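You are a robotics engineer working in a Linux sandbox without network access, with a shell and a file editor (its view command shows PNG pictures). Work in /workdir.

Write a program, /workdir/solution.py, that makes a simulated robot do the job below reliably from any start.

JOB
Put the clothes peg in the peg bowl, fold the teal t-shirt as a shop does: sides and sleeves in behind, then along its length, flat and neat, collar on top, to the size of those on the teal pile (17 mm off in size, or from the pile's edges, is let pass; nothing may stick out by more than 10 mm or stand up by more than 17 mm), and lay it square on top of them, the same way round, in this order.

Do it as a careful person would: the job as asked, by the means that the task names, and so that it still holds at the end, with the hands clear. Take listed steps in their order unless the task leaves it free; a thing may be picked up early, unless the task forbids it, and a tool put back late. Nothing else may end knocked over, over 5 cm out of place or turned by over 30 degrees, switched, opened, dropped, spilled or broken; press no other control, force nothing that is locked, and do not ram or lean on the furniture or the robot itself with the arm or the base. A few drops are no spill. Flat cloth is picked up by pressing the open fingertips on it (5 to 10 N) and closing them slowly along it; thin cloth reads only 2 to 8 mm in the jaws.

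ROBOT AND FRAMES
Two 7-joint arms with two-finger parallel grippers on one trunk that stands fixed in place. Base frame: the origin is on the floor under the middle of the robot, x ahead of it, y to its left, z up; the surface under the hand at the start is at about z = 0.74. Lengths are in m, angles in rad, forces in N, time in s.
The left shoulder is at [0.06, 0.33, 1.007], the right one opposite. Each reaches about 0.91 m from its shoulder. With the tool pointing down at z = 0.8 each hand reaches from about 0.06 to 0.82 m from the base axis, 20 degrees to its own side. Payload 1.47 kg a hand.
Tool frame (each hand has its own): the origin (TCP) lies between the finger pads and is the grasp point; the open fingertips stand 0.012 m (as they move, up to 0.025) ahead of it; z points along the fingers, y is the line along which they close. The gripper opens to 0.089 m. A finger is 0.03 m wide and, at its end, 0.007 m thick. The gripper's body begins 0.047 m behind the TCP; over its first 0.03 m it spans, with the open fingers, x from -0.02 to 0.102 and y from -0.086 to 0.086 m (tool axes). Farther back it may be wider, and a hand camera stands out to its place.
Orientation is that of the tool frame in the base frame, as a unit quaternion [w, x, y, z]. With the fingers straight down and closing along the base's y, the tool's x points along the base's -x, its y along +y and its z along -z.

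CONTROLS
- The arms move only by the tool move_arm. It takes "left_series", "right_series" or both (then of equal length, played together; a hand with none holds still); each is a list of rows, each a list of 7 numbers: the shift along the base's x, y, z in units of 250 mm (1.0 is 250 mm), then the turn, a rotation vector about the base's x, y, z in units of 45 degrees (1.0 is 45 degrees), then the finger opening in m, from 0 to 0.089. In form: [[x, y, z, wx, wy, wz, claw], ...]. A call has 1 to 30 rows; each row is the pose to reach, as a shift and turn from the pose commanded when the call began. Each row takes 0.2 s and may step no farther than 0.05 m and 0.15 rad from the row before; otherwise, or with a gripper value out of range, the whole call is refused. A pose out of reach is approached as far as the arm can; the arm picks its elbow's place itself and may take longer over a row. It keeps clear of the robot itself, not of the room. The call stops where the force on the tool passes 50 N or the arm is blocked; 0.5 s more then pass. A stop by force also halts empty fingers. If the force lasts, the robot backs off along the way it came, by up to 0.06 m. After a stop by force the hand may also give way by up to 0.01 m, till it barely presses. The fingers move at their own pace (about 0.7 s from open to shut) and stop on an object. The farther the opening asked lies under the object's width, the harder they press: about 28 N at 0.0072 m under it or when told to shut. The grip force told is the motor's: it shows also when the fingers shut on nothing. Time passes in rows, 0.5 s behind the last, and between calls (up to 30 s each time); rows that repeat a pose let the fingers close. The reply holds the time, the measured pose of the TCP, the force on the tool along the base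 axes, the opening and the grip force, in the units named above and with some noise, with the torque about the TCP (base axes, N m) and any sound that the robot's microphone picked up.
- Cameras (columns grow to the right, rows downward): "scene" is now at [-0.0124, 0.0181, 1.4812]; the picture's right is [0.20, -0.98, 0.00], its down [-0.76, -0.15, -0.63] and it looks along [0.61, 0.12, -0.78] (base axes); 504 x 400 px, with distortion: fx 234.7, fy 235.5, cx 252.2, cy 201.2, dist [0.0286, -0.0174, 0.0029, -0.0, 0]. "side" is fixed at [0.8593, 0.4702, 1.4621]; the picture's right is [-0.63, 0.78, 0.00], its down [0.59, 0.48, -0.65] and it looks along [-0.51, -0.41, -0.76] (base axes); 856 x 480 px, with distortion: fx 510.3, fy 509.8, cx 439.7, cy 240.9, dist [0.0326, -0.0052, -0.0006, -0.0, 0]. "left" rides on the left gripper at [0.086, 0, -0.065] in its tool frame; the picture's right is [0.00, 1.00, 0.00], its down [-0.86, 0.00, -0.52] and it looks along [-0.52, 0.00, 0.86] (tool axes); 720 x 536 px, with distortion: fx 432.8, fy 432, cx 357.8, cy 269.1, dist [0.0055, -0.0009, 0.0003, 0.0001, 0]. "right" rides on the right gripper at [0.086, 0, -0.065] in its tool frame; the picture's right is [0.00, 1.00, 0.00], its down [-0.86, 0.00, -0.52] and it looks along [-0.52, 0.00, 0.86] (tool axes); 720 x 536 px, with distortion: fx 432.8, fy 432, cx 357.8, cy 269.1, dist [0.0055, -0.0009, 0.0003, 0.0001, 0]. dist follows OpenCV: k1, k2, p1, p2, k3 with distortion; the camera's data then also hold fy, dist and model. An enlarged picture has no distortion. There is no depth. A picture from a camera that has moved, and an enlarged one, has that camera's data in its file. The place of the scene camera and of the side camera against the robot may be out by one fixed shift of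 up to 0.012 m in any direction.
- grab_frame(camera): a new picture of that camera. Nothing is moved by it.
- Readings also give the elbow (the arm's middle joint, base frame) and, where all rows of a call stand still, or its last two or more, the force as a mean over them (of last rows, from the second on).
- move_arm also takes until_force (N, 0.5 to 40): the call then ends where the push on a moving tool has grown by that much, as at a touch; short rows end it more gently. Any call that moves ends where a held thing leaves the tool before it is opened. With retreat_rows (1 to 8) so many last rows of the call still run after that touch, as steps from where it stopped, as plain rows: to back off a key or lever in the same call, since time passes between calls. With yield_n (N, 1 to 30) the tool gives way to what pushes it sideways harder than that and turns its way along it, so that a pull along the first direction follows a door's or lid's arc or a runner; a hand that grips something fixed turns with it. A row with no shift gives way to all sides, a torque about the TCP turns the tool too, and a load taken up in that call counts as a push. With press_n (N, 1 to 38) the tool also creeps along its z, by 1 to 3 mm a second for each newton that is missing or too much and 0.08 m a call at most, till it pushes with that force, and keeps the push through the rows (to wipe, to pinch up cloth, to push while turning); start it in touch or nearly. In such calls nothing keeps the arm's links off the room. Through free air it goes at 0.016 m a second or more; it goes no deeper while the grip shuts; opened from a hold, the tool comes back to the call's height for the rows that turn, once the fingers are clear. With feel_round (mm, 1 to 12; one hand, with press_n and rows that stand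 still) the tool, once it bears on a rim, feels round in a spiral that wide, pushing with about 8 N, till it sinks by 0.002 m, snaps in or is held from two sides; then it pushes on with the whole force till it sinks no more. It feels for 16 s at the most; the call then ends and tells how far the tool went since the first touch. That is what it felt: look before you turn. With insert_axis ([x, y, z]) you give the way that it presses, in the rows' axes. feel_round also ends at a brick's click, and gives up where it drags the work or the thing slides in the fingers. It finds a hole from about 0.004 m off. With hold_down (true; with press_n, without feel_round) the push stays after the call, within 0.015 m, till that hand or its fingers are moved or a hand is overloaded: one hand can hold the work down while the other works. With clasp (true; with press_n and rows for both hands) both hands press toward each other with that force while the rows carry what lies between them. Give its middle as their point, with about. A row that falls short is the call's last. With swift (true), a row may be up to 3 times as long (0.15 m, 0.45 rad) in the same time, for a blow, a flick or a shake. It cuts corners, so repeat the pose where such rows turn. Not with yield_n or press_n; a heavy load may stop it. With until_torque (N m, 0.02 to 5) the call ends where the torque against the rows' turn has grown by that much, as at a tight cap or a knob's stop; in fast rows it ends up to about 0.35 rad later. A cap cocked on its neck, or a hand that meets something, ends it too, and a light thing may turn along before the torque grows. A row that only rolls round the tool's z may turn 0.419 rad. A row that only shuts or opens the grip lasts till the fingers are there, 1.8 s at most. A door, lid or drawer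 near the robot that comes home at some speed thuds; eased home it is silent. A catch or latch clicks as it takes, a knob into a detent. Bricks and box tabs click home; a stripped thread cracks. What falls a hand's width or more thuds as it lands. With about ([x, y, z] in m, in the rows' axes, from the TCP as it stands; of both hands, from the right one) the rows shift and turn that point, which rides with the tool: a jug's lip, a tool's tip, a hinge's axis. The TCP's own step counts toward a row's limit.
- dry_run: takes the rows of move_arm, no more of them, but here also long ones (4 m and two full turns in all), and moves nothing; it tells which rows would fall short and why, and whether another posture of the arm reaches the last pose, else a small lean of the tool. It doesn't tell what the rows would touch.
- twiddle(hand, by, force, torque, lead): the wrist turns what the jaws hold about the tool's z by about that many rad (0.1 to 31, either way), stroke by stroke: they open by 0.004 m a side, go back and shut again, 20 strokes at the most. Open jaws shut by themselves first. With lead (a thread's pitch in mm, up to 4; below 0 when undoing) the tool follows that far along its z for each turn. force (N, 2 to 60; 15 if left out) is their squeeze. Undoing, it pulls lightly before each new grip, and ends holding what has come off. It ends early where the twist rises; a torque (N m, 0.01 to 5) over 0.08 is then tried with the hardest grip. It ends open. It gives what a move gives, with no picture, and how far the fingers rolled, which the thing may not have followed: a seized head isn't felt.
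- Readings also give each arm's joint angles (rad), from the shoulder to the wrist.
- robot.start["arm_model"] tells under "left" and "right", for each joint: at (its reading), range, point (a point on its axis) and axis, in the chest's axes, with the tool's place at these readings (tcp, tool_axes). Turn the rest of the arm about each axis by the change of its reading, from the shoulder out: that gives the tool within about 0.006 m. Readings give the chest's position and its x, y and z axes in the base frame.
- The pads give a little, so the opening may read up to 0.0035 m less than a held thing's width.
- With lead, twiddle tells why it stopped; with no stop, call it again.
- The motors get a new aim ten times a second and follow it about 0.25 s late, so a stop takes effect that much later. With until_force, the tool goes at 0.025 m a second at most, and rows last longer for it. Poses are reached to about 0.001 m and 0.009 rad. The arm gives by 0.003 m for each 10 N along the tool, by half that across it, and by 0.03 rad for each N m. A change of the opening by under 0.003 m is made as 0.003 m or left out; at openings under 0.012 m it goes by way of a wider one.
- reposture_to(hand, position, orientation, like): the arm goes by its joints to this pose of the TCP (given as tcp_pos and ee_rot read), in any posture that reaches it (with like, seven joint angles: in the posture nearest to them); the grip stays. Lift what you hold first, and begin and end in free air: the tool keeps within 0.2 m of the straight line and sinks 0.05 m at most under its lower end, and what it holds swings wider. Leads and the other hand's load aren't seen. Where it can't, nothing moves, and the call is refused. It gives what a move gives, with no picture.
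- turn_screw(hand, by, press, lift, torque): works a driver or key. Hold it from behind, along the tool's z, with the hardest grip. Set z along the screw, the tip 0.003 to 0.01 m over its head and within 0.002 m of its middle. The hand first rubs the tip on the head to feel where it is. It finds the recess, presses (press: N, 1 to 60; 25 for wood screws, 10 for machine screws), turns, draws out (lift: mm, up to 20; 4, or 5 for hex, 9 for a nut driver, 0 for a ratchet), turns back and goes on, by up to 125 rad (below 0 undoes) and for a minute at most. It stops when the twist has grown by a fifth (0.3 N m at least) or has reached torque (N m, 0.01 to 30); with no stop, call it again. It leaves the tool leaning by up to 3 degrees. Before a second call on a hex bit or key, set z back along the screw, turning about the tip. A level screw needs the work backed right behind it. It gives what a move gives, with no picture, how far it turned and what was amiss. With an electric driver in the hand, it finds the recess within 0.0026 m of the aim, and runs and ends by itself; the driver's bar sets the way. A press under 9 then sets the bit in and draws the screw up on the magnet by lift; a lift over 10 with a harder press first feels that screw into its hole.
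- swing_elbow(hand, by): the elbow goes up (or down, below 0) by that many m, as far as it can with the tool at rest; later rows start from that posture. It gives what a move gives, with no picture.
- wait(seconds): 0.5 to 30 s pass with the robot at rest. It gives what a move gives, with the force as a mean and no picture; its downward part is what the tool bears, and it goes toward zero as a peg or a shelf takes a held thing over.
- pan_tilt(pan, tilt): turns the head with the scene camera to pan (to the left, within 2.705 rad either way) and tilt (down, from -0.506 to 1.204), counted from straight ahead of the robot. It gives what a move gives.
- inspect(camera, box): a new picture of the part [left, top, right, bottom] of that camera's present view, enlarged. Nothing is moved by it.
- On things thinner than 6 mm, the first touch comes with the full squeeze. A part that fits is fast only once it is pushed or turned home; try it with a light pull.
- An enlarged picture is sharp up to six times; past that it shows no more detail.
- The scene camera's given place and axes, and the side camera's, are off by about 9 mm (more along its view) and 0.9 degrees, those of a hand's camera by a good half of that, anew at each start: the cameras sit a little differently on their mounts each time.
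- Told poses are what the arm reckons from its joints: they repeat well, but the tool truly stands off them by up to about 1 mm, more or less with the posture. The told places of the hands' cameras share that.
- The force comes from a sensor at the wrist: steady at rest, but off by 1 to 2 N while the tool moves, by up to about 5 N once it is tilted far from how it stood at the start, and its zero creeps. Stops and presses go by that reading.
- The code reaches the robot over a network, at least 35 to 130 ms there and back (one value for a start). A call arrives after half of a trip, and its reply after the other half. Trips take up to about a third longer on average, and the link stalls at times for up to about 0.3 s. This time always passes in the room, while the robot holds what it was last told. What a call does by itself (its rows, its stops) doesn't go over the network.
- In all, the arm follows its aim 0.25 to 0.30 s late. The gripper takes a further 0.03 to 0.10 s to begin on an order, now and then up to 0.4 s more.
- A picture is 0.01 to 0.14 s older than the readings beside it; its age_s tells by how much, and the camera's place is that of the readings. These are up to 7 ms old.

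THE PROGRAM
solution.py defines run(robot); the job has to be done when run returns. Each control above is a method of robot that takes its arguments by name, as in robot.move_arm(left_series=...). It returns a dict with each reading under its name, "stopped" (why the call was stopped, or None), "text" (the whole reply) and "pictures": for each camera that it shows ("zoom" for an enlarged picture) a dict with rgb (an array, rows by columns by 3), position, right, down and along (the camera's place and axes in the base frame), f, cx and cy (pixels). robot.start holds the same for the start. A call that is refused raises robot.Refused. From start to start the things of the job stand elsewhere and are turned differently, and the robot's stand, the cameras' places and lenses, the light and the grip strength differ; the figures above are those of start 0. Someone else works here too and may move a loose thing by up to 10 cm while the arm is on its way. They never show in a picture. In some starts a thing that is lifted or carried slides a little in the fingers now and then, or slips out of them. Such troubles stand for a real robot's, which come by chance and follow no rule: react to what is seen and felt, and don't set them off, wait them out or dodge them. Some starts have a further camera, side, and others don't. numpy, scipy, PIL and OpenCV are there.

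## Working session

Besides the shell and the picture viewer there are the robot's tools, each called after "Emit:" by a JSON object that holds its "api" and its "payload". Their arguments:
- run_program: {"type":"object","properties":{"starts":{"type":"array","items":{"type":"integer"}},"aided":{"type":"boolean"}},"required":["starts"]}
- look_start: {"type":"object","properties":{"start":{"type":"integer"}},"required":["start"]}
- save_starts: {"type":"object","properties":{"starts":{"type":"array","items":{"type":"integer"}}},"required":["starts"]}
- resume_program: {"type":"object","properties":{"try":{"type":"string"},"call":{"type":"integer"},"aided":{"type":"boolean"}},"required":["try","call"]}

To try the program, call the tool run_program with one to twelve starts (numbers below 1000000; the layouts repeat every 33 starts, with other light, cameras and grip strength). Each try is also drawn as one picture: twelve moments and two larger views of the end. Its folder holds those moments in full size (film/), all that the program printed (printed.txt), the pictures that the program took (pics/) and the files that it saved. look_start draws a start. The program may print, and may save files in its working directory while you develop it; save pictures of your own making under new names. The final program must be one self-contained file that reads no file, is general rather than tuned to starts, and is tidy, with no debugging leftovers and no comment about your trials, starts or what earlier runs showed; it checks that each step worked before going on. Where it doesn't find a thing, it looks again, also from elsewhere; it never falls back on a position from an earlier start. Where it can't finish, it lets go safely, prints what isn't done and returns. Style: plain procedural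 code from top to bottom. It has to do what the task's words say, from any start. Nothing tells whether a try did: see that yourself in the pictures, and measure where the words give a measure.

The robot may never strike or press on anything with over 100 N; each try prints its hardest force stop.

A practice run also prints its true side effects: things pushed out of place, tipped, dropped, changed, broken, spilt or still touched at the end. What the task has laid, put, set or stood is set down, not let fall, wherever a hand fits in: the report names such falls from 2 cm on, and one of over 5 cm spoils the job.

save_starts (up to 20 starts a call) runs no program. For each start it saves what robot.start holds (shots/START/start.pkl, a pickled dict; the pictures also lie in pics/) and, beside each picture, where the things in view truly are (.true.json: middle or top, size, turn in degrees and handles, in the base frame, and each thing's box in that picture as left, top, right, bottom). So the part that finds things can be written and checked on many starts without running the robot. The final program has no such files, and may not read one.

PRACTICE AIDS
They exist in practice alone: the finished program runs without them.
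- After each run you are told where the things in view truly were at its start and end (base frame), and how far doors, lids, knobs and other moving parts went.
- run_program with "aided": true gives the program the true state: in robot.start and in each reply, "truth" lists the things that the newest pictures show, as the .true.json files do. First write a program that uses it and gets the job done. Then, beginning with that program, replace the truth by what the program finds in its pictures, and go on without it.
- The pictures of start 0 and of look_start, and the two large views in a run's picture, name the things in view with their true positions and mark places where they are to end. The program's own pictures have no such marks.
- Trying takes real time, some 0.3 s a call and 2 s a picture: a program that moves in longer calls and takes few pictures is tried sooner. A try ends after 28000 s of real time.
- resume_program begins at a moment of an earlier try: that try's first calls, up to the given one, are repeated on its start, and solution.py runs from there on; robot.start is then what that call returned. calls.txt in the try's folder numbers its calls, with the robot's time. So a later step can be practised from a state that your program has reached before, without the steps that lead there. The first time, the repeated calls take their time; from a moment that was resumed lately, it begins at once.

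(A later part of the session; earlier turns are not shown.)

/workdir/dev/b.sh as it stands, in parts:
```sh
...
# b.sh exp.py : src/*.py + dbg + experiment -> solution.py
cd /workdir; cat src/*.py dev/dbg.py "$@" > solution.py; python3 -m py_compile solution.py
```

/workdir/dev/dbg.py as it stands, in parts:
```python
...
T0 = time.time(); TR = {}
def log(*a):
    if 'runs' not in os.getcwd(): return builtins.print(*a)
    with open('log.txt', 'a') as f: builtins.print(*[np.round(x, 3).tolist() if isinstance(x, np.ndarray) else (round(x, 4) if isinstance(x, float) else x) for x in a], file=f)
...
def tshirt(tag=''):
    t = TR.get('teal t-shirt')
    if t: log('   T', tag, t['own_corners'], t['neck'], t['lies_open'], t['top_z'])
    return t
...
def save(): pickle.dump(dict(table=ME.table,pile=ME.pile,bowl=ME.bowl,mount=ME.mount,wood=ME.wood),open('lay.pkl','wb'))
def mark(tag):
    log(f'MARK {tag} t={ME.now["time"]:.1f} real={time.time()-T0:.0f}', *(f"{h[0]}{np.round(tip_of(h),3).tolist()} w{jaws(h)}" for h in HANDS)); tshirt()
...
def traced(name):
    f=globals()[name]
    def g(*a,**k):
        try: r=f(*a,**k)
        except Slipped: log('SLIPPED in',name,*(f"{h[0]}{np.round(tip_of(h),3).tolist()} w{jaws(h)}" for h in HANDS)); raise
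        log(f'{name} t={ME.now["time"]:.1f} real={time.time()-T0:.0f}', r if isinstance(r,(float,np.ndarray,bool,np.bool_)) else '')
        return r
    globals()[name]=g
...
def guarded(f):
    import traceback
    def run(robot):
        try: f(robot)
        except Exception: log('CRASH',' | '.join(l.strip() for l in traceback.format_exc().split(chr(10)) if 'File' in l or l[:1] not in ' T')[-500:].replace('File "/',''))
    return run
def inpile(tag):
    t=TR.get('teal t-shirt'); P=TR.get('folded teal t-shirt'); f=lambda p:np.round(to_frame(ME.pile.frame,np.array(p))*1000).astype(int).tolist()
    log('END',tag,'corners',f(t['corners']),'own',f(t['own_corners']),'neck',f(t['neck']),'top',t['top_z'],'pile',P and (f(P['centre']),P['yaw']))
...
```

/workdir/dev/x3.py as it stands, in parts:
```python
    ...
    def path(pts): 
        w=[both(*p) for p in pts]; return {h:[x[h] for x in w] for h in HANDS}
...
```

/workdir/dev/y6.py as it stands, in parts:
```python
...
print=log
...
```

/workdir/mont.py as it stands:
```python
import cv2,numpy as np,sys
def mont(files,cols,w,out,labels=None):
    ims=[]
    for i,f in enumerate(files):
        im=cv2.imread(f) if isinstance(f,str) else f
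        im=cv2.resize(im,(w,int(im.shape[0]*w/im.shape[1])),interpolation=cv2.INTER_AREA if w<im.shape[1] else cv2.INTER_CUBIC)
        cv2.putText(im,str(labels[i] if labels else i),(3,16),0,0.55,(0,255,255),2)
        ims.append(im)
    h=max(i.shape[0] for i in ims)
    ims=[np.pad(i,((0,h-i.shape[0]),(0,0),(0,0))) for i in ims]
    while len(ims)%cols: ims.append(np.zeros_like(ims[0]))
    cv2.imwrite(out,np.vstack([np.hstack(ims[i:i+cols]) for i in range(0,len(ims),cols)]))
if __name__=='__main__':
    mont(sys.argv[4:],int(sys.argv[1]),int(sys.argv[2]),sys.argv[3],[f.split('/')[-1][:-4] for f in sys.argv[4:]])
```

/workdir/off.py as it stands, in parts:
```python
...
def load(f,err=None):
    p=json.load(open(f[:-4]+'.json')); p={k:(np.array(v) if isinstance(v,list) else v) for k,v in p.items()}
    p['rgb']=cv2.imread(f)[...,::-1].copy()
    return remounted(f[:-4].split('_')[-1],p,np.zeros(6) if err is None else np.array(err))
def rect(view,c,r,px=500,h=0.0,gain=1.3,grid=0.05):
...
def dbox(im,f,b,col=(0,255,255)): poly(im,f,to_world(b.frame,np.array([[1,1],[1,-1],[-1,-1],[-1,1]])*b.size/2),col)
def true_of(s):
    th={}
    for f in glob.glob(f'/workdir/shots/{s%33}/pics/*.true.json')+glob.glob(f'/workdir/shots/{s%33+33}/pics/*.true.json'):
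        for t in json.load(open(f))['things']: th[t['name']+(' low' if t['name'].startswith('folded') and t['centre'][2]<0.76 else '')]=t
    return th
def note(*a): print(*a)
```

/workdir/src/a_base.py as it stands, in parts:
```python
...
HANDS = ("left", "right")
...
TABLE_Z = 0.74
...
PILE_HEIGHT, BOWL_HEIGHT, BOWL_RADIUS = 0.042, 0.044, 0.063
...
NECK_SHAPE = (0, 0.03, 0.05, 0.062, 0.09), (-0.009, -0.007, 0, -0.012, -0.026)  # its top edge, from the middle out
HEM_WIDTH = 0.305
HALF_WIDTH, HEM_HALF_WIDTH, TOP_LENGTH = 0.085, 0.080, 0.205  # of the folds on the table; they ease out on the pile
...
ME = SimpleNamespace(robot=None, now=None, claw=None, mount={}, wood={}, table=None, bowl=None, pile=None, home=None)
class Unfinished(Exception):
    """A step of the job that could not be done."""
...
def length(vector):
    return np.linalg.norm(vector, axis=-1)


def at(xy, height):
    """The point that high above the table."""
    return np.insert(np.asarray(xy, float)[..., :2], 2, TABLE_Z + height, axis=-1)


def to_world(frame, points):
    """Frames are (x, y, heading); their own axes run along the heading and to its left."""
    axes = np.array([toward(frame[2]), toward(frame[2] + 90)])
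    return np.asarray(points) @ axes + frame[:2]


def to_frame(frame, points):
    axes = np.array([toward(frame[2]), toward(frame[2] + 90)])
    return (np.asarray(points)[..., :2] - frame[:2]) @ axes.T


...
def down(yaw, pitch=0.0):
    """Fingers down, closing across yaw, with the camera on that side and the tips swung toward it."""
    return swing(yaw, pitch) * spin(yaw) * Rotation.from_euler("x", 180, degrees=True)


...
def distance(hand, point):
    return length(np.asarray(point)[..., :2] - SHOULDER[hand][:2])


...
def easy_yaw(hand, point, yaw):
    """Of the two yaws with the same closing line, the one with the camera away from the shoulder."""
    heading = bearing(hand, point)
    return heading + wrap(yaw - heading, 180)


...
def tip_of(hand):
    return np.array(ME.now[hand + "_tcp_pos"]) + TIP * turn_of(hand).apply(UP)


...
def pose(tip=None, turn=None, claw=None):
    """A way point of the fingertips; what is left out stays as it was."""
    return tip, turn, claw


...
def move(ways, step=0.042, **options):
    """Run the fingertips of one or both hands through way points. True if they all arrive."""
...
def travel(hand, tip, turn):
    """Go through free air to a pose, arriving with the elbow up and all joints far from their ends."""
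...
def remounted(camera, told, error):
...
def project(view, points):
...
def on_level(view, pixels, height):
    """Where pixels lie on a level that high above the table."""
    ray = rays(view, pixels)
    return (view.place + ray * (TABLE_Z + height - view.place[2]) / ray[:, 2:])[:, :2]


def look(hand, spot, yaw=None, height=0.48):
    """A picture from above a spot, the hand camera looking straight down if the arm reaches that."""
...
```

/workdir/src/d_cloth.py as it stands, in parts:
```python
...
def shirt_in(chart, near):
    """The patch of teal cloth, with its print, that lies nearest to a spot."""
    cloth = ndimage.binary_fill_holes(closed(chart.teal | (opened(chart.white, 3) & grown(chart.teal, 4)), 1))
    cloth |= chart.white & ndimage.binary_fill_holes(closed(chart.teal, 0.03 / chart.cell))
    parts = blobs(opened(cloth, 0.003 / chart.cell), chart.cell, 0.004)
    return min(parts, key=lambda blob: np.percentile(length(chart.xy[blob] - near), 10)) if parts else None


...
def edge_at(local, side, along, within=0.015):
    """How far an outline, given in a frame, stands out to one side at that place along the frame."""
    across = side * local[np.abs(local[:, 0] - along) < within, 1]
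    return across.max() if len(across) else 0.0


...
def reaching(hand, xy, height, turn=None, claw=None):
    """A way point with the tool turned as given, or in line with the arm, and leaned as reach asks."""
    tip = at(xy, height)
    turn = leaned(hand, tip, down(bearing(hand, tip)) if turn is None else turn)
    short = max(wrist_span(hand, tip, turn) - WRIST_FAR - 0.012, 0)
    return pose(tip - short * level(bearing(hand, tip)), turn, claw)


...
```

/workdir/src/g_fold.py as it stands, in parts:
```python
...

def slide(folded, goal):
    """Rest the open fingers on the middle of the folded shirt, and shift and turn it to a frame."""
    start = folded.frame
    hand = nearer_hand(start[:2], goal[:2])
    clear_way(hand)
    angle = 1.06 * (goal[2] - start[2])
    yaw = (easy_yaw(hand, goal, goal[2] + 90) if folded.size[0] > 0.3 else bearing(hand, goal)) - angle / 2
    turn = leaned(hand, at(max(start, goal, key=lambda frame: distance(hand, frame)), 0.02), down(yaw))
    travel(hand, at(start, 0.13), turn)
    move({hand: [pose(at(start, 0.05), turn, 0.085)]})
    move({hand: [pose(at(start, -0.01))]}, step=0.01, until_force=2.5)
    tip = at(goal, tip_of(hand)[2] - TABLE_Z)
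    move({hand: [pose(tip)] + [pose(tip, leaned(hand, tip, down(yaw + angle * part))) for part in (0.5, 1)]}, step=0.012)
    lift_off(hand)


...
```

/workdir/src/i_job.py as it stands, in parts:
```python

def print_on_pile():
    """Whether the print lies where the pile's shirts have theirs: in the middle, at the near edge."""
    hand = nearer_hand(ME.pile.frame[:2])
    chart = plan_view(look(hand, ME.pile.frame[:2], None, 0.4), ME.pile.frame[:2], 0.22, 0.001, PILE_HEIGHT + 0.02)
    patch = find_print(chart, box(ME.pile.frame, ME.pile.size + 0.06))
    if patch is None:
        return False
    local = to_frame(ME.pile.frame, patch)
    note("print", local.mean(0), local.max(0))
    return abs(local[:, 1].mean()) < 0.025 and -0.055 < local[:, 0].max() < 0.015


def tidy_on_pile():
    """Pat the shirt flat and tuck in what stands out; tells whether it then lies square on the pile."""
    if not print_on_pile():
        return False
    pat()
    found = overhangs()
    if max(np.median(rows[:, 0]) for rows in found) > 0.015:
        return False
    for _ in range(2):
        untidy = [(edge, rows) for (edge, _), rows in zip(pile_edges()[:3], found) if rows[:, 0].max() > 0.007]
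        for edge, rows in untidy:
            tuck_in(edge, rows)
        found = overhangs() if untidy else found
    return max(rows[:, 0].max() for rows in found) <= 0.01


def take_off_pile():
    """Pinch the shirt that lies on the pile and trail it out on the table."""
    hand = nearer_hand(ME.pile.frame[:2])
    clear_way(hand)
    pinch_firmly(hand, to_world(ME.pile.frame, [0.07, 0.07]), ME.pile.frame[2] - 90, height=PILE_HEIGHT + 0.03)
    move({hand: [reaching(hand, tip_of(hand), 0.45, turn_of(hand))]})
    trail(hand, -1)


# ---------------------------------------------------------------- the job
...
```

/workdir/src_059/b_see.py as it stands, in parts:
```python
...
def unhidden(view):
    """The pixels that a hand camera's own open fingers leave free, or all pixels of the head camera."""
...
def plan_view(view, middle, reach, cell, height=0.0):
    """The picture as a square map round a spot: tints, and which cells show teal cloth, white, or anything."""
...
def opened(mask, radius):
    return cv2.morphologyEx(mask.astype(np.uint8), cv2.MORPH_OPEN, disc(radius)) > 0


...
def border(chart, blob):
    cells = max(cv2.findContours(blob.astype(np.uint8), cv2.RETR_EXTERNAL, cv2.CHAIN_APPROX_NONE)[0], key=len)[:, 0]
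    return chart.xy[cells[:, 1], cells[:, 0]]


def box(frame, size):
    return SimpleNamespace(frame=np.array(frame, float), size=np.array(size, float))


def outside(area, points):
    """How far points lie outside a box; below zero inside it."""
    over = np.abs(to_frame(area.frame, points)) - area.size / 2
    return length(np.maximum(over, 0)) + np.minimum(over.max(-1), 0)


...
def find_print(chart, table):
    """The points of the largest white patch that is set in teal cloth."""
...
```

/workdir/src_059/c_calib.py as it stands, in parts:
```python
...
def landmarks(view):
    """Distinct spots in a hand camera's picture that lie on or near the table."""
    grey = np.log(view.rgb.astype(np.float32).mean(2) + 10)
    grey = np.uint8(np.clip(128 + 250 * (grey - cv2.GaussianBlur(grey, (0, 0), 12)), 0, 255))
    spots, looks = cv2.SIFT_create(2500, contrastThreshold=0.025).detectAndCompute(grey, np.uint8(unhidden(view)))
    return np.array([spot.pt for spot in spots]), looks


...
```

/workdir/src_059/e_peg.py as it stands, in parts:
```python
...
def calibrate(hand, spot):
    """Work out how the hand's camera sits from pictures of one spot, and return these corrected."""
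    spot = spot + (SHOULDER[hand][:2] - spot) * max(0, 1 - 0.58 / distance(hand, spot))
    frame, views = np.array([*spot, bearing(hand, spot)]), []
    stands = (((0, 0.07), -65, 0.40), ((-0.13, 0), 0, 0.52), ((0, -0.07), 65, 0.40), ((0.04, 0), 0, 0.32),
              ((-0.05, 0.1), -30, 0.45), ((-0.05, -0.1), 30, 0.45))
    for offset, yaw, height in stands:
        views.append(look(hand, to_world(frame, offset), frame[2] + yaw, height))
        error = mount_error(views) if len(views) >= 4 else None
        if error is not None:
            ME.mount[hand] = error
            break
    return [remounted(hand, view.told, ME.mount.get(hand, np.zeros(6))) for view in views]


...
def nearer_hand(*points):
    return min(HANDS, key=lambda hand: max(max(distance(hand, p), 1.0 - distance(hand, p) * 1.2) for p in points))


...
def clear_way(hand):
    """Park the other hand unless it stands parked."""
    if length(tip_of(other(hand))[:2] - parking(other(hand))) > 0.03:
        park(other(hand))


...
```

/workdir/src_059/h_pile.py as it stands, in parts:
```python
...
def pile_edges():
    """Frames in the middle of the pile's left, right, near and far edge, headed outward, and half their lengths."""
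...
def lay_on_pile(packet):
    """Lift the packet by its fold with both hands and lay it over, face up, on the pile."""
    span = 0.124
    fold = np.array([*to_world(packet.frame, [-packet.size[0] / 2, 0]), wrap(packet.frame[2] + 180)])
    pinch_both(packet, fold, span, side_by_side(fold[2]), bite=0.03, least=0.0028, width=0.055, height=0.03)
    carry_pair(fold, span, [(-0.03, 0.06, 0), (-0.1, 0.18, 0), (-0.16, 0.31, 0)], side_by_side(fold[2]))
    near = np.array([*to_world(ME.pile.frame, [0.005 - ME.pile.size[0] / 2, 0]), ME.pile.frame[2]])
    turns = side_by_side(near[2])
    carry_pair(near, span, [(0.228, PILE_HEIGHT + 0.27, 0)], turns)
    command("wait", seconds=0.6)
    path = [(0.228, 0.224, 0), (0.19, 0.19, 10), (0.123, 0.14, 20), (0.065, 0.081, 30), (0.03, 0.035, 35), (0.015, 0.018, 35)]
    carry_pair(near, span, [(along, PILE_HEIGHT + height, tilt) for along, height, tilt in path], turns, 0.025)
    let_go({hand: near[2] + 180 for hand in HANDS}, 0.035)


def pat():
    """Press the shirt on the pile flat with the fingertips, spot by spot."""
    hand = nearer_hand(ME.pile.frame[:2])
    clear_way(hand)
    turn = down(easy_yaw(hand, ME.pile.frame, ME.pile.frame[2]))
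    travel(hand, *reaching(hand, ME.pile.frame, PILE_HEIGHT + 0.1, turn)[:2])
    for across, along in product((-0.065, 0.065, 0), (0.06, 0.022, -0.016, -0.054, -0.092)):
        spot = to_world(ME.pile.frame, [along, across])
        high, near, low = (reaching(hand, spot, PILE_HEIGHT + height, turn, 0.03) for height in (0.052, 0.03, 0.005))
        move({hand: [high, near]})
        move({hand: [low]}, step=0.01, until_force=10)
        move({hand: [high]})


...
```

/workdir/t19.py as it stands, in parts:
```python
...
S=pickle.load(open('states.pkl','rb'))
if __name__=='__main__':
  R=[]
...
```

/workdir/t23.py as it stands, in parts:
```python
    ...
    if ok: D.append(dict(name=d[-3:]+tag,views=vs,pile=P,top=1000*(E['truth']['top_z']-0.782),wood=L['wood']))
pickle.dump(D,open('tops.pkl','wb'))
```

```bash
cd /workdir; cat > t24.py <<'E'
from off import *
import time
def relief(views,frame,sig=5,lo=0.9,hi=5):
    steps,levels=np.arange(-0.16,0.16,0.001),np.arange(-0.014,0.11,0.002)
    local=np.stack(np.meshgrid(steps,steps,indexing='ij'),-1); xy=to_world(frame,local); grains=[]
    for view in views:
        grey=np.log(view.rgb.astype(np.float32).mean(2)+8)
        grain=cv2.GaussianBlur(grey,(0,0),lo)-cv2.GaussianBlur(grey,(0,0),hi)
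        grains.append(np.float32(unhidden(view)*grain/(np.sqrt(cv2.GaussianBlur(grain**2,(0,0),3))+0.003)))
    C=[]
    for level in levels:
        W=np.array([cv2.remap(g,project(v,at(xy,level)).astype(np.float32),None,cv2.INTER_LINEAR) for v,g in zip(views,grains)])
        C.append(cv2.GaussianBlur(W.sum(0)**2-(W**2).sum(0),(0,0),sig)/12)
    return local,levels,np.array(C)
if __name__=='__main__':
  D=pickle.load(open('tops.pkl','rb')); ims=[]; R=[]
  for d in D:
    t0=time.time(); loc,lv,C=relief(d['views'],d['pile'].frame)
    out=np.abs(loc[...,1])>0.125; z0=lv[:14][C[:14][:,out].mean(1).argmax()]
    k=np.searchsorted(lv,0.042+z0); H=lv[k:][C[k:].argmax(0)]-z0-0.042; Q=C[k:].max(0)
    core=(np.abs(loc[...,1])<0.08)&(loc[...,0]>-0.1)&(loc[...,0]<0.085)&~((np.abs(loc[...,1])<0.04)&(loc[...,0]<-0.005))
    good=core&(Q>0.45*np.median(Q[core]))
    Hm=ndimage.median_filter(np.where(good,H,0)[::2,::2],7); pk=Hm.max(); med=np.median(H[good])
    print(d['name'],f'true {d["top"]:.0f} pk {pk*1000:.0f} med {med*1000:.0f} z0 {z0*1000:.0f} Q {np.median(Q[core]):.2f} t {time.time()-t0:.1f}'); R.append((d['top'],pk*1000,med*1000))
    im=cv2.applyColorMap(np.uint8(np.clip(H/0.05,0,1)*255),cv2.COLORMAP_TURBO); im[~good]//=3; im=cv2.resize(im[::-1,::-1][40:-40,50:-50],(198,216)); cv2.putText(im,f'{d["name"]} {d["top"]:.0f} {pk*1000:.0f}',(3,14),0,0.5,(255,255,255),2); ims.append(im)
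  R=np.array(R); print((R[:,1]-R[:,0]).mean(),(R[:,1]-R[:,0]).std())
  ims+=[ims[0]*0]*(-len(ims)%8); cv2.imwrite('v/a.png',np.vstack([np.hstack(ims[i:i+8]) for i in range(0,len(ims),8)]))
E
python3 t24.py
```

```text
100b true 53 pk 48 med 26 z0 -12 Q 0.43 t 1.6
101b true 32 pk 30 med 24 z0 -2 Q 0.47 t 1.1
102b true 37 pk 38 med 22 z0 0 Q 0.44 t 1.1
109b true 31 pk 30 med 24 z0 4 Q 0.51 t 1.1
111b true 41 pk 34 med 24 z0 2 Q 0.46 t 1.1
112b true 31 pk 30 med 24 z0 6 Q 0.46 t 1.1
119b true 36 pk 34 med 24 z0 -10 Q 0.52 t 1.1
122b true 30 pk 26 med 20 z0 -4 Q 0.44 t 1.2
128b true 31 pk 30 med 20 z0 0 Q 0.53 t 1.2
103a true 31 pk 30 med 24 z0 -10 Q 0.38 t 1.1
132a true 38 pk 38 med 26 z0 6 Q 0.33 t 1.1
132b true 36 pk 36 med 24 z0 4 Q 0.45 t 1.1
133a true 34 pk 36 med 26 z0 2 Q 0.42 t 1.1
140a true 33 pk 34 med 26 z0 -10 Q 0.46 t 1.2
141a true 35 pk 34 med 24 z0 -2 Q 0.40 t 1.1
144a true 39 pk 38 med 26 z0 2 Q 0.31 t 1.1
150a true 38 pk 38 med 24 z0 2 Q 0.40 t 1.1
154a true 45 pk 46 med 22 z0 -10 Q 0.46 t 1.0
157a true 40 pk 40 med 26 z0 -6 Q 0.47 t 1.1
161a true 38 pk 38 med 26 z0 -2 Q 0.37 t 1.1
163a true 35 pk 36 med 28 z0 -6 Q 0.48 t 1.2
163b true 37 pk 36 med 26 z0 -6 Q 0.48 t 1.2
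-0.9545454545453815 2.055530737199104
```

View /workdir/v/a.png

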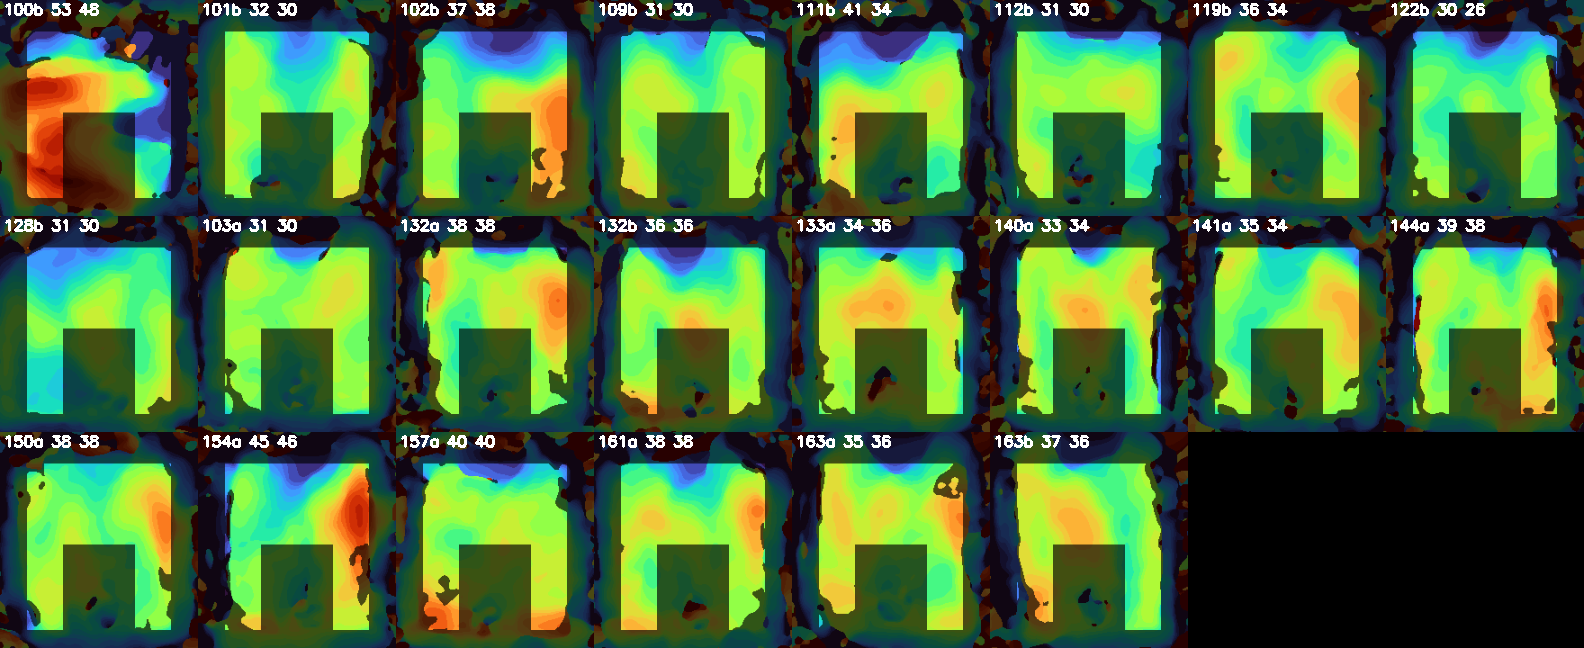

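```bash
cd /workdir
python3 - <<'E'
from off import *
for s in (0,1,5):
    for k,t in true_of(s).items():
        if s==0 or 'folded' in k: print(s,k,{a:b for a,b in t.items() if a not in('name','box','corners','own_corners')})
E
python3 - <<'E'
import sys; sys.path.insert(0,'/workdir')
from off import *
d='runs/059_start103'; L=pickle.load(open(d+'/lay.pkl','rb')); P=L['pile']; print(P)
fs=[f for f in sorted(glob.glob(d+'/pics/0[0-6]*.png')) if f[:-4].endswith(('left','right')) and '000_' not in f]
vs=[load(f,L['mount'].get(f[:-4].split('_')[-1])) for f in fs]
vs=sorted(vs,key=lambda v:length(v.place[:2]-P.frame[:2])); ims=[]
for v in (vs[0],vs[3],vs[5]):
    im,f=rect(v,P.frame[:2],0.17,520,0.034,grid=0); dbox(im,f,box(P.frame,[0.229,0.189]),(0,0,255)); ims.append(im); print(v.place)
cv2.imwrite('v/a.png',np.hstack(ims))
E
```

```text
0 clothes peg {'centre': [0.443, 0.144, 0.746], 'size': [0.074, 0.017, 0.012], 'yaw': 89.0, 'tilt': 0, 'foot_top_z': [0.74, 0.752]}
0 peg bowl {'centre': [0.478, -0.068, 0.763], 'size': [0.124, 0.121, 0.046], 'yaw': 86.0, 'tilt': 0, 'foot_top_z': [0.74, 0.786]}
0 teal t-shirt {'centre': [0.709, 0.25, 0.766], 'top_z': 0.813, 'lies_open': 0.24, 'neck': [0.726, 0.364, 0.741]}
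0 folded teal t-shirt {'centre': [0.713, -0.103, 0.771], 'size': [0.189, 0.229, 0.021], 'yaw': -70.0, 'tilt': 0, 'foot_top_z': [0.761, 0.782]}
0 folded teal t-shirt low {'centre': [0.721, -0.094, 0.75], 'size': [0.189, 0.229, 0.021], 'yaw': -72.0, 'tilt': 0, 'foot_top_z': [0.738, 0.762]}
namespace(frame=array([ 0.62552759, -0.03543763,  6.17516247]), size=array([0.2119564 , 0.17704544]))
[ 0.62214876 -0.0335854   1.13934607]
[0.5145779  0.02291781 1.13655868]
[ 0.49956229 -0.17092224  1.13954377]
```

View /workdir/v/a.png

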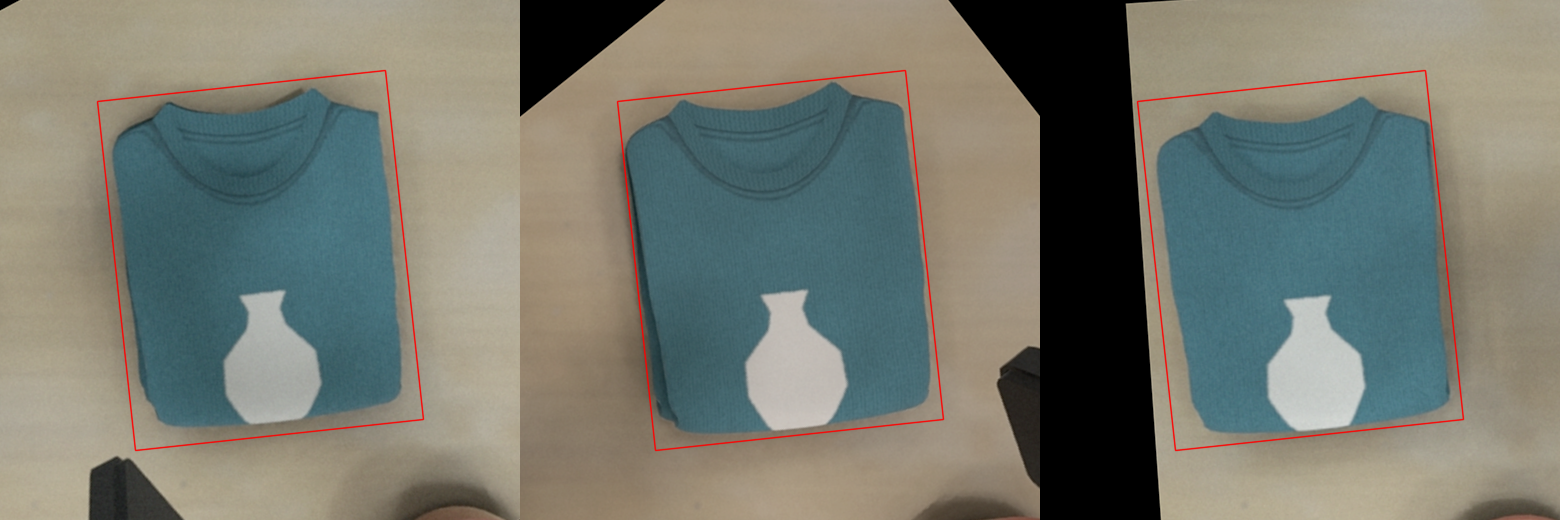

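```bash
cd /workdir; cat > t25.py <<'E'
from off import *
import matplotlib; matplotlib.use('Agg')
E
python3 -c "import matplotlib" 2>&1; cat > t25.py <<'E'
from off import *
D={d['name']:d for d in pickle.load(open('tops.pkl','rb'))}
Z=dict(zip('103 132 133 140 141 144 150 154 157 161 163'.split(),(-10,5,2,-10,-2,2,2,-10,-6,-2,-6)))
for s in Z:
    d=f'runs/059_start{s}'; L=pickle.load(open(d+'/lay.pkl','rb')); o=s+f" z0 {Z[s]} ({D[s+'a']['views'][0].camera})"
    for cam in HANDS:
        fs=[f for f in sorted(glob.glob(d+f'/pics/0[0-4]?_{cam}.png')) if '000_' not in f][:4]; views=[load(f,L['mount'][cam]) for f in fs]
        found=[landmarks(v) for v in views]; hs=[]
        for i in range(4):
            for j in range(i):
                m=[(a.queryIdx,a.trainIdx) for a,b in cv2.BFMatcher().knnMatch(found[i][1],found[j][1],k=2) if a.distance<0.8*b.distance]
                if not m: continue
                a,b=[found[k][0][ix] for k,ix in zip((i,j),np.transpose(m))]
                g0,g1=(on_level(views[i],a,h)-on_level(views[j],b,h) for h in(0,0.02)); sl=(g1-g0)/0.02; h=-np.sum(g0*sl,1)/np.sum(sl*sl,1)
                ok=(length(g0+sl*h[:,None])<0.0015)&(length(sl)>0.15); hs+=list(h[ok])
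        hs=np.array(hs)*1000; lv=np.arange(-20,20.1,0.5); den=np.exp(-((hs[:,None]-lv)/2.5)**2).sum(0)
        o+=f" | {cam[0]} n{len(hs)} mode {lv[den.argmax()]} ({den.max():.0f}) e{L['mount'][cam][2]*1000:.0f}"
    print(o)
E
python3 t25.py
```

```text
Traceback (most recent call last):
  File "<string>", line 1, in <module>
    import matplotlib
ModuleNotFoundError: No module named 'matplotlib'
103 z0 -10 (right) | l n238 mode 17.0 (12) e2 | r n90 mode 20.0 (5) e0
132 z0 5 (right) | l n172 mode 9.0 (9) e0 | r n132 mode 15.5 (2) e2
133 z0 2 (right) | l n234 mode 14.5 (34) e-0 | r n78 mode -12.5 (2) e1
140 z0 -10 (right) | l n226 mode 20.0 (31) e1 | r n34 mode 20.0 (4) e-0
141 z0 -2 (right) | l n135 mode 14.5 (10) e1 | r n118 mode 10.0 (7) e-0
144 z0 2 (right) | l n141 mode 15.0 (11) e1 | r n44 mode 9.5 (3) e0
150 z0 2 (left) | l n304 mode 13.0 (7) e3 | r n86 mode 20.0 (7) e-1
154 z0 -10 (left) | l n192 mode 3.0 (15) e-2 | r n121 mode 19.5 (9) e1
157 z0 -6 (right) | l n388 mode 17.5 (60) e0 | r n105 mode 3.5 (4) e0
161 z0 -2 (right) | l n261 mode 20.0 (17) e-0 | r n125 mode 11.0 (6) e0
163 z0 -6 (right) | l n170 mode 20.0 (21) e0 | r n110 mode 5.5 (9) e-1
```

```bash
cd /workdir; cat > t25.py <<'E'
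from off import *
import time
def grain(view,lo,hi):
    grey=np.log(view.rgb.astype(np.float32).mean(2)+8)
    fine=cv2.GaussianBlur(grey,(0,0),lo)-cv2.GaussianBlur(grey,(0,0),hi)
    return np.float32(unhidden(view)*fine/(np.sqrt(cv2.GaussianBlur(fine**2,(0,0),3))+0.003))
def agreement(views,xy,levels,lo=0.9,hi=5):
    grains=[grain(v,lo,hi) for v in views]
    for level in levels:
        W=np.array([cv2.remap(g,project(v,at(xy,level)).astype(np.float32),None,cv2.INTER_LINEAR) for v,g in zip(views,grains)])
        yield W.sum(0)**2-(W**2).sum(0)
D={d['name']:d for d in pickle.load(open('tops.pkl','rb'))}
lv=np.arange(-0.02,0.0201,0.001)
for s in '103 132 133 140 141 144 150 154 157 161 163'.split():
    d=f'runs/059_start{s}'; L=pickle.load(open(d+'/lay.pkl','rb')); e=D[s+'a']; ME.wood=L['wood']
    c=plan_view(e['views'][0],e['pile'].frame[:2],0.25,0.0015); out=outside(e['pile'],c.xy)>0.04
    a=np.array([x[out].mean() for x in agreement(e['views'],c.xy,lv)]); o=s+f" z0 {lv[a.argmax()]*1000:.0f} ({e['views'][0].camera[0]})"
    for cam in HANDS:
        fs=[f for f in sorted(glob.glob(d+f'/pics/0[0-4]?_{cam}.png')) if '000_' not in f][:4]; views=[load(f,L['mount'][cam]) for f in fs]
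        t0=time.time(); c=plan_view(views[1],views[1].place[:2]*0+on_level(views[3],[views[3].lens[:2,2]],0)[0],0.28,0.0015); w=opened(c.wood,8)
        a=np.array([x[w].mean() for x in agreement(views,c.xy,lv)]); o+=f" | {cam[0]} {lv[a.argmax()]*1000:.0f} ({a.max():.2f} {np.median(a):.2f}) {time.time()-t0:.1f}s"
    print(o)
E
python3 t25.py
```

```text
103 z0 -10 (r) | l 6 (1.59 1.00) 2.0s | r -4 (1.03 0.70) 2.1s
132 z0 5 (r) | l -2 (1.92 1.35) 2.0s | r 6 (1.46 0.91) 2.1s
133 z0 3 (r) | l 3 (2.31 1.57) 2.2s | r 3 (1.06 0.69) 2.2s
140 z0 -9 (r) | l -3 (1.71 1.08) 2.1s | r -6 (1.72 1.16) 2.0s
141 z0 -2 (r) | l 3 (1.05 0.68) 2.0s | r -1 (1.19 0.79) 2.0s
144 z0 2 (r) | l 5 (1.20 0.78) 2.2s | r 8 (0.95 0.62) 2.1s
150 z0 0 (l) | l 2 (1.59 1.03) 2.1s | r -6 (1.36 0.92) 2.2s
154 z0 -11 (l) | l -8 (1.64 1.20) 2.2s | r 9 (1.43 0.97) 2.1s
157 z0 -6 (r) | l -9 (2.03 1.41) 2.1s | r -3 (1.49 0.97) 2.1s
161 z0 -2 (r) | l -3 (1.89 1.27) 2.1s | r 0 (1.18 0.77) 2.1s
163 z0 -5 (r) | l 2 (1.24 0.88) 2.0s | r -4 (1.57 1.02) 2.1s
```

```bash
cd /workdir; python3 - <<'E'
def sub(p,a,b):
    s=open(p).read(); assert s.count(a)==1,(p,a,s.count(a)); open(p,'w').write(s.replace(a,b))
open('src/c_calib.py','a').write('''

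def agreement(views, xy, heights):
    """For one height after another: how well the fine grain in pictures agrees at a map's points, were they that high."""
    grains = []
    for view in views:
        grey = np.log(view.rgb.astype(np.float32).mean(2) + 8)
        fine = cv2.GaussianBlur(grey, (0, 0), 0.9) - cv2.GaussianBlur(grey, (0, 0), 5)
        grains.append(np.float32(unhidden(view) * fine / (np.sqrt(cv2.GaussianBlur(fine ** 2, (0, 0), 3)) + 0.003)))
    for height in heights:
        maps = np.array([cv2.remap(grain, np.float32(project(view, at(xy, height))), None, cv2.INTER_LINEAR)
                         for view, grain in zip(views, grains)])
        yield maps.sum(0) ** 2 - (maps ** 2).sum(0)


def table_level(views, spot):
    """The height at which pictures of one spot show the bare table round it."""
    chart, heights = plan_view(views[1], spot, 0.26, 0.0015), sorted(np.arange(-0.018, 0.0181, 0.001), key=abs)
    bare = opened(chart.wood, 8)
    return heights[int(np.argmax([match[bare].sum() for match in agreement(views, chart.xy, heights)]))]
''')
sub('src/e_peg.py','''            ME.mount[hand] = error
            break
''','''            error[2] += table_level([remounted(hand, view.told, error) for view in views], spot)
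            ME.mount[hand] = error
            break
''')
sub('src/g_fold.py','''def slide(folded, goal):
    """Rest the open fingers on the middle of the folded shirt, and shift and turn it to a frame."""''','''def slide(folded, goal, base=0.0):
    """Rest the open fingers on the middle of the folded shirt, and shift and turn it to a frame on what it lies on."""''')
sub('src/g_fold.py','''distance(hand, frame)), 0.02), down(yaw))
    travel(hand, at(start, 0.13), turn)
    move({hand: [pose(at(start, 0.05), turn, 0.085)]})
    move({hand: [pose(at(start, -0.01))]}, step=0.01, until_force=2.5)''','''distance(hand, frame)), base + 0.02), down(yaw))
    travel(hand, at(start, base + 0.13), turn)
    move({hand: [pose(at(start, base + 0.05), turn, 0.085)]})
    move({hand: [pose(at(start, base - 0.01))]}, step=0.01, until_force=2.5)''')
s=open('src/h_pile.py').read(); a=s.index('def pat()')
s=s[:a].replace('[0.005 - ME.pile.size[0] / 2, 0]','[0.0065 - ME.pile.size[0] / 2, 0]')+'''def pat(places, claw):
    """Press the shirt on the pile flat with the fingertips, at one place after another."""
    hand = nearer_hand(ME.pile.frame[:2])
    clear_way(hand)
    turn = down(easy_yaw(hand, ME.pile.frame, ME.pile.frame[2]))
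    travel(hand, *reaching(hand, ME.pile.frame, PILE_HEIGHT + 0.1, turn)[:2])
    for spot in to_world(ME.pile.frame, places):
        high, near, low = (reaching(hand, spot, PILE_HEIGHT + height, turn, claw) for height in (0.055, 0.03, 0.005))
        move({hand: [high, near]})
        move({hand: [low]}, step=0.01, until_force=10)
        note("pat", to_frame(ME.pile.frame, spot), tip_of(hand)[2] - TABLE_Z - PILE_HEIGHT) if claw < 0.02 else None
        move({hand: [high]})


def tuck_in(edge, rows):
    """Nudge the cloth back with the shut fingers wherever it stands out over an edge of the pile."""
    hand = nearer_hand(ME.pile.frame[:2])
    turn = down(easy_yaw(hand, edge, edge[2] + 90))
    travel(hand, *reaching(hand, edge, PILE_HEIGHT + 0.1, turn)[:2])
    while len(rows) and rows[:, 0].max() > 0.006:
        out, place = rows[rows[:, 0].argmax()]
        rows = rows[np.abs(rows[:, 1] - place) > 0.027]
        start = max(out, 0.01) + 0.02
        low = 0.008 if length(to_world(edge, [start, place]) - ME.bowl) < BOWL_RADIUS + 0.025 else -0.01
        way = [(start, 0.06), (start, low), (0.015, low + 0.002), (0.009, 0.006), (-0.001, 0.007), (0.012, 0.009), (0.015, 0.06)]
        move({hand: [reaching(hand, to_world(edge, [along, place]), PILE_HEIGHT + height, turn, 0.0) for along, height in way]},
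             step=0.02)


def overhang(chart, edge, half):
    """Rows of (how far cloth stands out over an edge of the pile, place along that edge)."""
    local = to_frame(edge, border(chart, shirt_in(chart, ME.pile.frame[:2])))[:, ::-1]
    return np.array([(edge_at(local + [0, 0.05], 1, place, 0.004) - 0.05, place) for place in np.arange(0.02 - half, half, 0.005)])


def relief(views):
    """Rows of (height above the pile, along, across) for the shirt on it, but for its print, which shows no grain."""
    local, heights = np.moveaxis(np.mgrid[-0.115:0.1:0.001, -0.095:0.095:0.001], 0, -1), np.arange(0, 0.065, 0.001)
    base = PILE_HEIGHT + table_level(views, ME.pile.frame[:2])
    matches = np.array([cv2.GaussianBlur(match, (0, 0), 5)
                        for match in agreement(views, to_world(ME.pile.frame, local), base + heights)])
    along, across, best = local[..., 0], np.abs(local[..., 1]), matches.max(0)
    plain = (np.abs(along + 0.01) < 0.095) & (across < 0.082) & ((across > 0.04) | (along > -0.005))
    sure = plain & (best > 0.45 * np.median(best[plain]))
    return np.column_stack([ndimage.median_filter(sure * heights[matches.argmax(0)], 13)[sure], local[sure]])


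def lumps(surface):
    """The highest places of a relief, as far as they stand well above the rest."""
    places, limit = [], min(0.034, np.median(surface[:, 0]) + 0.012)
    while len(places) < 6 and surface[:, 0].max() > limit:
        places.append(surface[surface[:, 0] == surface[:, 0].max(), 1:][0])
        surface = surface[length(surface[:, 1:] - places[-1]) > 0.02]
    return places


def inspect_pile():
    """How the shirt lies on the pile, seen from right above each edge; None if its print isn't where it belongs."""
    hand = nearer_hand(ME.pile.frame[:2])
    clear_way(hand)
    views = [look(hand, to_world(edge, [-0.02, 0]), None, 0.38) for edge, _ in pile_edges()]
    charts = [plan_view(view, ME.pile.frame[:2], 0.22, 0.001, PILE_HEIGHT + 0.01) for view in views]
    patch = find_print(plan_view(views[2], ME.pile.frame[:2], 0.22, 0.001, PILE_HEIGHT + 0.022), box(ME.pile.frame, ME.pile.size + 0.06))
    if patch is None:
        return None
    patch = to_frame(ME.pile.frame, patch)
    collar = patch[:, 0].max() + PRINT_TO_COLLAR - ME.pile.size[0] / 2
    if abs(patch[:, 1].mean()) > 0.03 or abs(collar) > 0.035:
        return None
    edges, surface = [overhang(chart, *edge) for chart, edge in zip(charts, pile_edges())], relief(views)
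    left, right, near = (np.percentile(rows[:, 0], 80) for rows in edges[:3])
    out, top, usual = max(rows[:, 0].max() for rows in edges), surface[:, 0].max(), np.median(surface[:, 0])
    note("over", *(np.array([part[:, 0].max() for part in np.array_split(rows, 5)]) for rows in edges), "collar", collar, "top", top, usual)
    return SimpleNamespace(edges=edges, lumps=lumps(surface), offset=np.array([collar - near, left - right]) / 2,
                           passes=out <= 0.01 and collar > -0.015 and 0.012 < usual and top <= min(0.038, usual + 0.017))
'''
open('src/h_pile.py','w').write(s)
s=open('src/i_job.py').read(); a=s.index('def take_off_pile')
s='''

def tidy_on_pile():
    """Centre the shirt on the pile, pat it flat and tuck in what stands out; tells whether it then passes."""
    patted = False
    for turn in range(7):
        state = inspect_pile()
        if state is None:
            return False
        untidy = [(edge, rows) for (edge, _), rows in zip(pile_edges()[:3], state.edges) if rows[:, 0].max() > 0.008]
        if length(state.offset) > 0.0055 and turn < 3:
            slide(ME.pile, np.array([*to_world(ME.pile.frame, -1.6 * state.offset), ME.pile.frame[2]]), PILE_HEIGHT)
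        elif not patted:
            pat([(along, across) for across in (-0.065, 0.065, 0) for along in np.linspace(0.06, -0.092, 5)], 0.03)
            patted = True
        elif turn == 6 or state.passes and (turn > 3 or not (untidy or state.lumps)):
            return state.passes
        elif untidy:
            for edge, rows in untidy:
                tuck_in(edge, rows)
        elif state.lumps:
            pat(state.lumps, 0.013)


'''+s[a:]
open('src/i_job.py','w').write(s)
sub('src/a_base.py','HEM_WIDTH = 0.305','HEM_WIDTH, PRINT_TO_COLLAR = 0.305, 0.138')
E
cat > t26.py <<'E'
from off import *
import off,re,time
D=pickle.load(open('tops.pkl','rb')); N=[]
off.note=lambda *a:N.append(a); off.clear_way=lambda h:0
for d in D:
    ME.pile=d['pile']; ME.wood=d['wood']; it=iter(d['views']); off.look=lambda *a:next(it); t0=time.time()
    st=inspect_pile(); run='059' if int(d['name'][:3])>130 or d['name']=='103a' else '058'
    t=pickle.load(open(f'runs/{run}_start{d["name"][:3]}/end{d["name"][3]}.pkl','rb'))['truth']; neck=to_frame(ME.pile.frame,np.array(t['neck']))[0]
    if st is None: print(d['name'],None); continue
    n=N[-1]; print(d['name'],f"true {d['top']:.0f} top {n[-2]*1000:.0f} med {n[-1]*1000:.0f} | neck {neck*1000:.0f} est {(n[-4]+ME.pile.size[0]/2-0.009)*1000:.0f} size {ME.pile.size[0]*1000:.0f} | off",np.round(st.offset*1000),[round(r[:,0].max()*1000) for r in st.edges],len(st.lumps),st.passes,f'{time.time()-t0:.1f}s')
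E
python3 t26.py
```

```text
100b None
101b true 32 top 30 med 24 | neck 99 est 94 size 218 | off [-6.  6.] [9, -4, 7, 6] 0 True 2.6s
102b true 37 top 38 med 22 | neck 95 est 105 size 219 | off [-4. -2.] [8, 14, 14, 4] 6 False 1.9s
109b true 31 top 30 med 23 | neck 88 est 93 size 221 | off [-10.   4.] [8, 0, 14, 4] 0 False 1.6s
111b true 41 top 34 med 23 | neck 91 est 95 size 225 | off [-14.   6.] [9, -3, 21, 4] 0 False 1.7s
112b true 31 top 29 med 23 | neck 99 est 107 size 220 | off [-1. -3.] [2, 7, 10, 5] 0 True 1.6s
119b true 36 top 33 med 23 | neck 96 est 99 size 212 | off [-2. -2.] [6, 13, 7, 4] 0 False 1.9s
122b true 30 top 27 med 22 | neck 95 est 98 size 224 | off [-7.  2.] [5, 2, 10, 4] 0 False 1.9s
128b true 31 top 29 med 20 | neck 97 est 104 size 219 | off [-0.  9.] [25, 7, 6, 4] 0 False 1.9s
103a true 31 top 29 med 23 | neck 97 est 102 size 212 | off [ 1. -2.] [2, 6, 5, 6] 0 True 2.0s
132a true 38 top 40 med 27 | neck 97 est 100 size 221 | off [-2. -3.] [-2, 5, 4, 4] 6 False 1.8s
132b true 36 top 36 med 23 | neck 95 est 101 size 221 | off [-1. -2.] [0, 5, 2, 5] 1 True 1.8s
133a true 34 top 34 med 25 | neck 114 est 116 size 223 | off [5. 1.] [-1, -4, 3, 9] 0 True 1.9s
140a true 33 top 33 med 23 | neck 107 est 105 size 216 | off [ 0. -0.] [-2, 0, 7, 5] 0 True 1.7s
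141a true 35 top 34 med 24 | neck 91 est 93 size 219 | off [-6. -2.] [-1, 3, 6, 6] 0 True 1.5s
144a true 39 top 39 med 25 | neck 99 est 100 size 219 | off [-1. -2.] [-3, 3, 2, 2] 4 False 1.6s
150a true 38 top 39 med 24 | neck 103 est 106 size 219 | off [1. 3.] [6, 4, 7, 5] 4 False 1.8s
154a true 45 top 45 med 22 | neck 99 est 105 size 214 | off [ 1. -1.] [1, 4, 6, 4] 6 False 1.8s
157a true 40 top 39 med 24 | neck 93 est 93 size 217 | off [-7.  1.] [5, 4, 9, 4] 6 False 1.8s
161a true 38 top 36 med 24 | neck 99 est 101 size 217 | off [-1.  2.] [7, 6, 5, 4] 1 True 1.8s
163a true 35 top 35 med 25 | neck 116 est 116 size 216 | off [ 7. -3.] [-1, 3, 4, 14] 1 False 1.8s
163b true 37 top 34 med 25 | neck 114 est 114 size 216 | off [5. 3.] [3, -1, 5, 10] 0 False 1.8s
```

```bash
cd /workdir; python3 - <<'E'
def sub(p,a,b):
    s=open(p).read(); assert s.count(a)==1,(p,a,s.count(a)); open(p,'w').write(s.replace(a,b))
sub('src/a_base.py','0.305, 0.138','0.305, 0.135')
s=open('src/i_job.py').read(); a=s.index('def take_off_pile')
s='''

def tidy_on_pile():
    """Centre the shirt on the pile, pat it flat and tuck in what stands out; tells whether it then passes."""
    done = []
    while True:
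        state = inspect_pile()
        if state is None:
            return False
        untidy = [(edge, rows) for (edge, _), rows in zip(pile_edges()[:3], state.edges) if rows[:, 0].max() > 0.008]
        if length(state.offset) > 0.0055 and len(done) < 3:
            slide(ME.pile, np.array([*to_world(ME.pile.frame, -1.6 * state.offset), ME.pile.frame[2]]), PILE_HEIGHT)
            done.append("slide")
        elif "pat" not in done:
            pat([(along, across) for across in (-0.065, 0.065, 0) for along in np.linspace(0.06, -0.092, 5)], 0.03)
            done.append("pat")
        elif len(done) > 7 or state.passes and len(done) > 3 or not (untidy or state.lumps):
            return state.passes
        elif untidy and not (state.lumps and done[-1] == "tuck"):
            for edge, rows in untidy:
                tuck_in(edge, rows)
            done.append("tuck")
        else:
            pat(state.lumps, 0.013)
            done.append("pat")


'''+s[a:]
open('src/i_job.py','w').write(s)
sub('src/h_pile.py','''    if abs(patch[:, 1].mean()) > 0.03 or abs(collar) > 0.035:
        return None
    edges, surface = [overhang(chart, *edge) for chart, edge in zip(charts, pile_edges())], relief(views)
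    left, right, near = (np.percentile(rows[:, 0], 80) for rows in edges[:3])
    out, top, usual = max(rows[:, 0].max() for rows in edges), surface[:, 0].max(), np.median(surface[:, 0])
''','''    edges, surface = [overhang(chart, *edge) for chart, edge in zip(charts, pile_edges())], relief(views)
    out, top, usual = max(rows[:, 0].max() for rows in edges), surface[:, 0].max(), np.median(surface[:, 0])
    if max(out, abs(collar), abs(patch[:, 1].mean())) > 0.04:
        return None
    left, right, near = (np.percentile(rows[:, 0], 80) for rows in edges[:3])
''')
sub('dev/dbg.py',' print_on_pile','')
E
cat > dev/y7.py <<'E'
def tpile(tag):
    P=TR.get('folded teal t-shirt'); Q=TR.get('folded teal t-shirt low'); log('PILE',tag,ME.pile.frame,ME.pile.size,P and (P['centre'],P['yaw']),Q and (Q['centre'],Q['yaw']))
_pp=push_pile
def push_pile(g,c):
    old=ME.pile.frame; _pp(g,c)
    if ME.pile.frame is not old: tpile('pushed')
_sp=spread_shirt
def spread_shirt():
    r=_sp(); tshirt(); return r
_st=stack_shirt
def stack_shirt():
    save(); mark('peg'); tpile('start'); _st()
_ov=inspect_pile
def inspect_pile():
    r=_ov(); inpile('ov'); log('STATE',r and (r.offset,len(r.lumps),r.passes)); return r
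for _n in ('slide','pat','tuck_in'): traced(_n)
_tl=table_level
def table_level(*a):
    r=_tl(*a); log('level',float(r)); return r
_sh=slanted_hem
def slanted_hem(*a):
    r=_sh(*a)
    if r is not None: log('SLANTED',r)
    return r
FORCE=2900; CAP=5300
_tidy=tidy_on_pile; NT=[0]
def tidy_on_pile():
    ok=_tidy(); tag='abcdef'[NT[0]]; h=nearer_hand(ME.pile.frame[:2]); v=look(h,ME.pile.frame[:2],None,0.42)
    pickle.dump(dict(pile=ME.pile,views=[SimpleNamespace(**{k:getattr(v,k) for k in 'camera rgb lens dist place axes'.split()})],lift=0.042,truth=TR['teal t-shirt']),open(f'end{tag}.pkl','wb')); inpile(tag)
    NT[0]+=1; log('RESULT',NT[0],ok,'real',round(time.time()-T0))
    return ok and (NT[0]>1 or time.time()-T0>FORCE) or time.time()-T0>CAP-1200
_fsh=find_shirt
def find_shirt():
    if time.time()-T0>CAP: raise Unfinished('time')
    return _fsh()
_fsd=fold_sides
def fold_sides(*a):
    if time.time()-T0>CAP-900: raise Unfinished('time')
    return _fsd(*a)
print=log
run=guarded(run)
E
dev/b.sh dev/y7.py && python3 - <<'E'
import sys; sys.path.insert(0,'/workdir')
import ast,builtins
src=open('/workdir/solution.py').read(); t=ast.parse(src)
names={n.id for n in ast.walk(t) if isinstance(n,ast.Name) and isinstance(n.ctx,ast.Load)}
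defs={n.id for n in ast.walk(t) if isinstance(n,ast.Name) and not isinstance(n.ctx,ast.Load)}|{n.name for n in ast.walk(t) if isinstance(n,(ast.FunctionDef,ast.ClassDef))}|{a.arg for a in ast.walk(t) if isinstance(a,ast.arg)}|{(a.asname or a.name) for a in ast.walk(t) if isinstance(a,ast.alias)}|{h.name for h in ast.walk(t) if isinstance(h,ast.ExceptHandler)}
print(names-defs-set(dir(builtins)))
E
```

```text
set()
```

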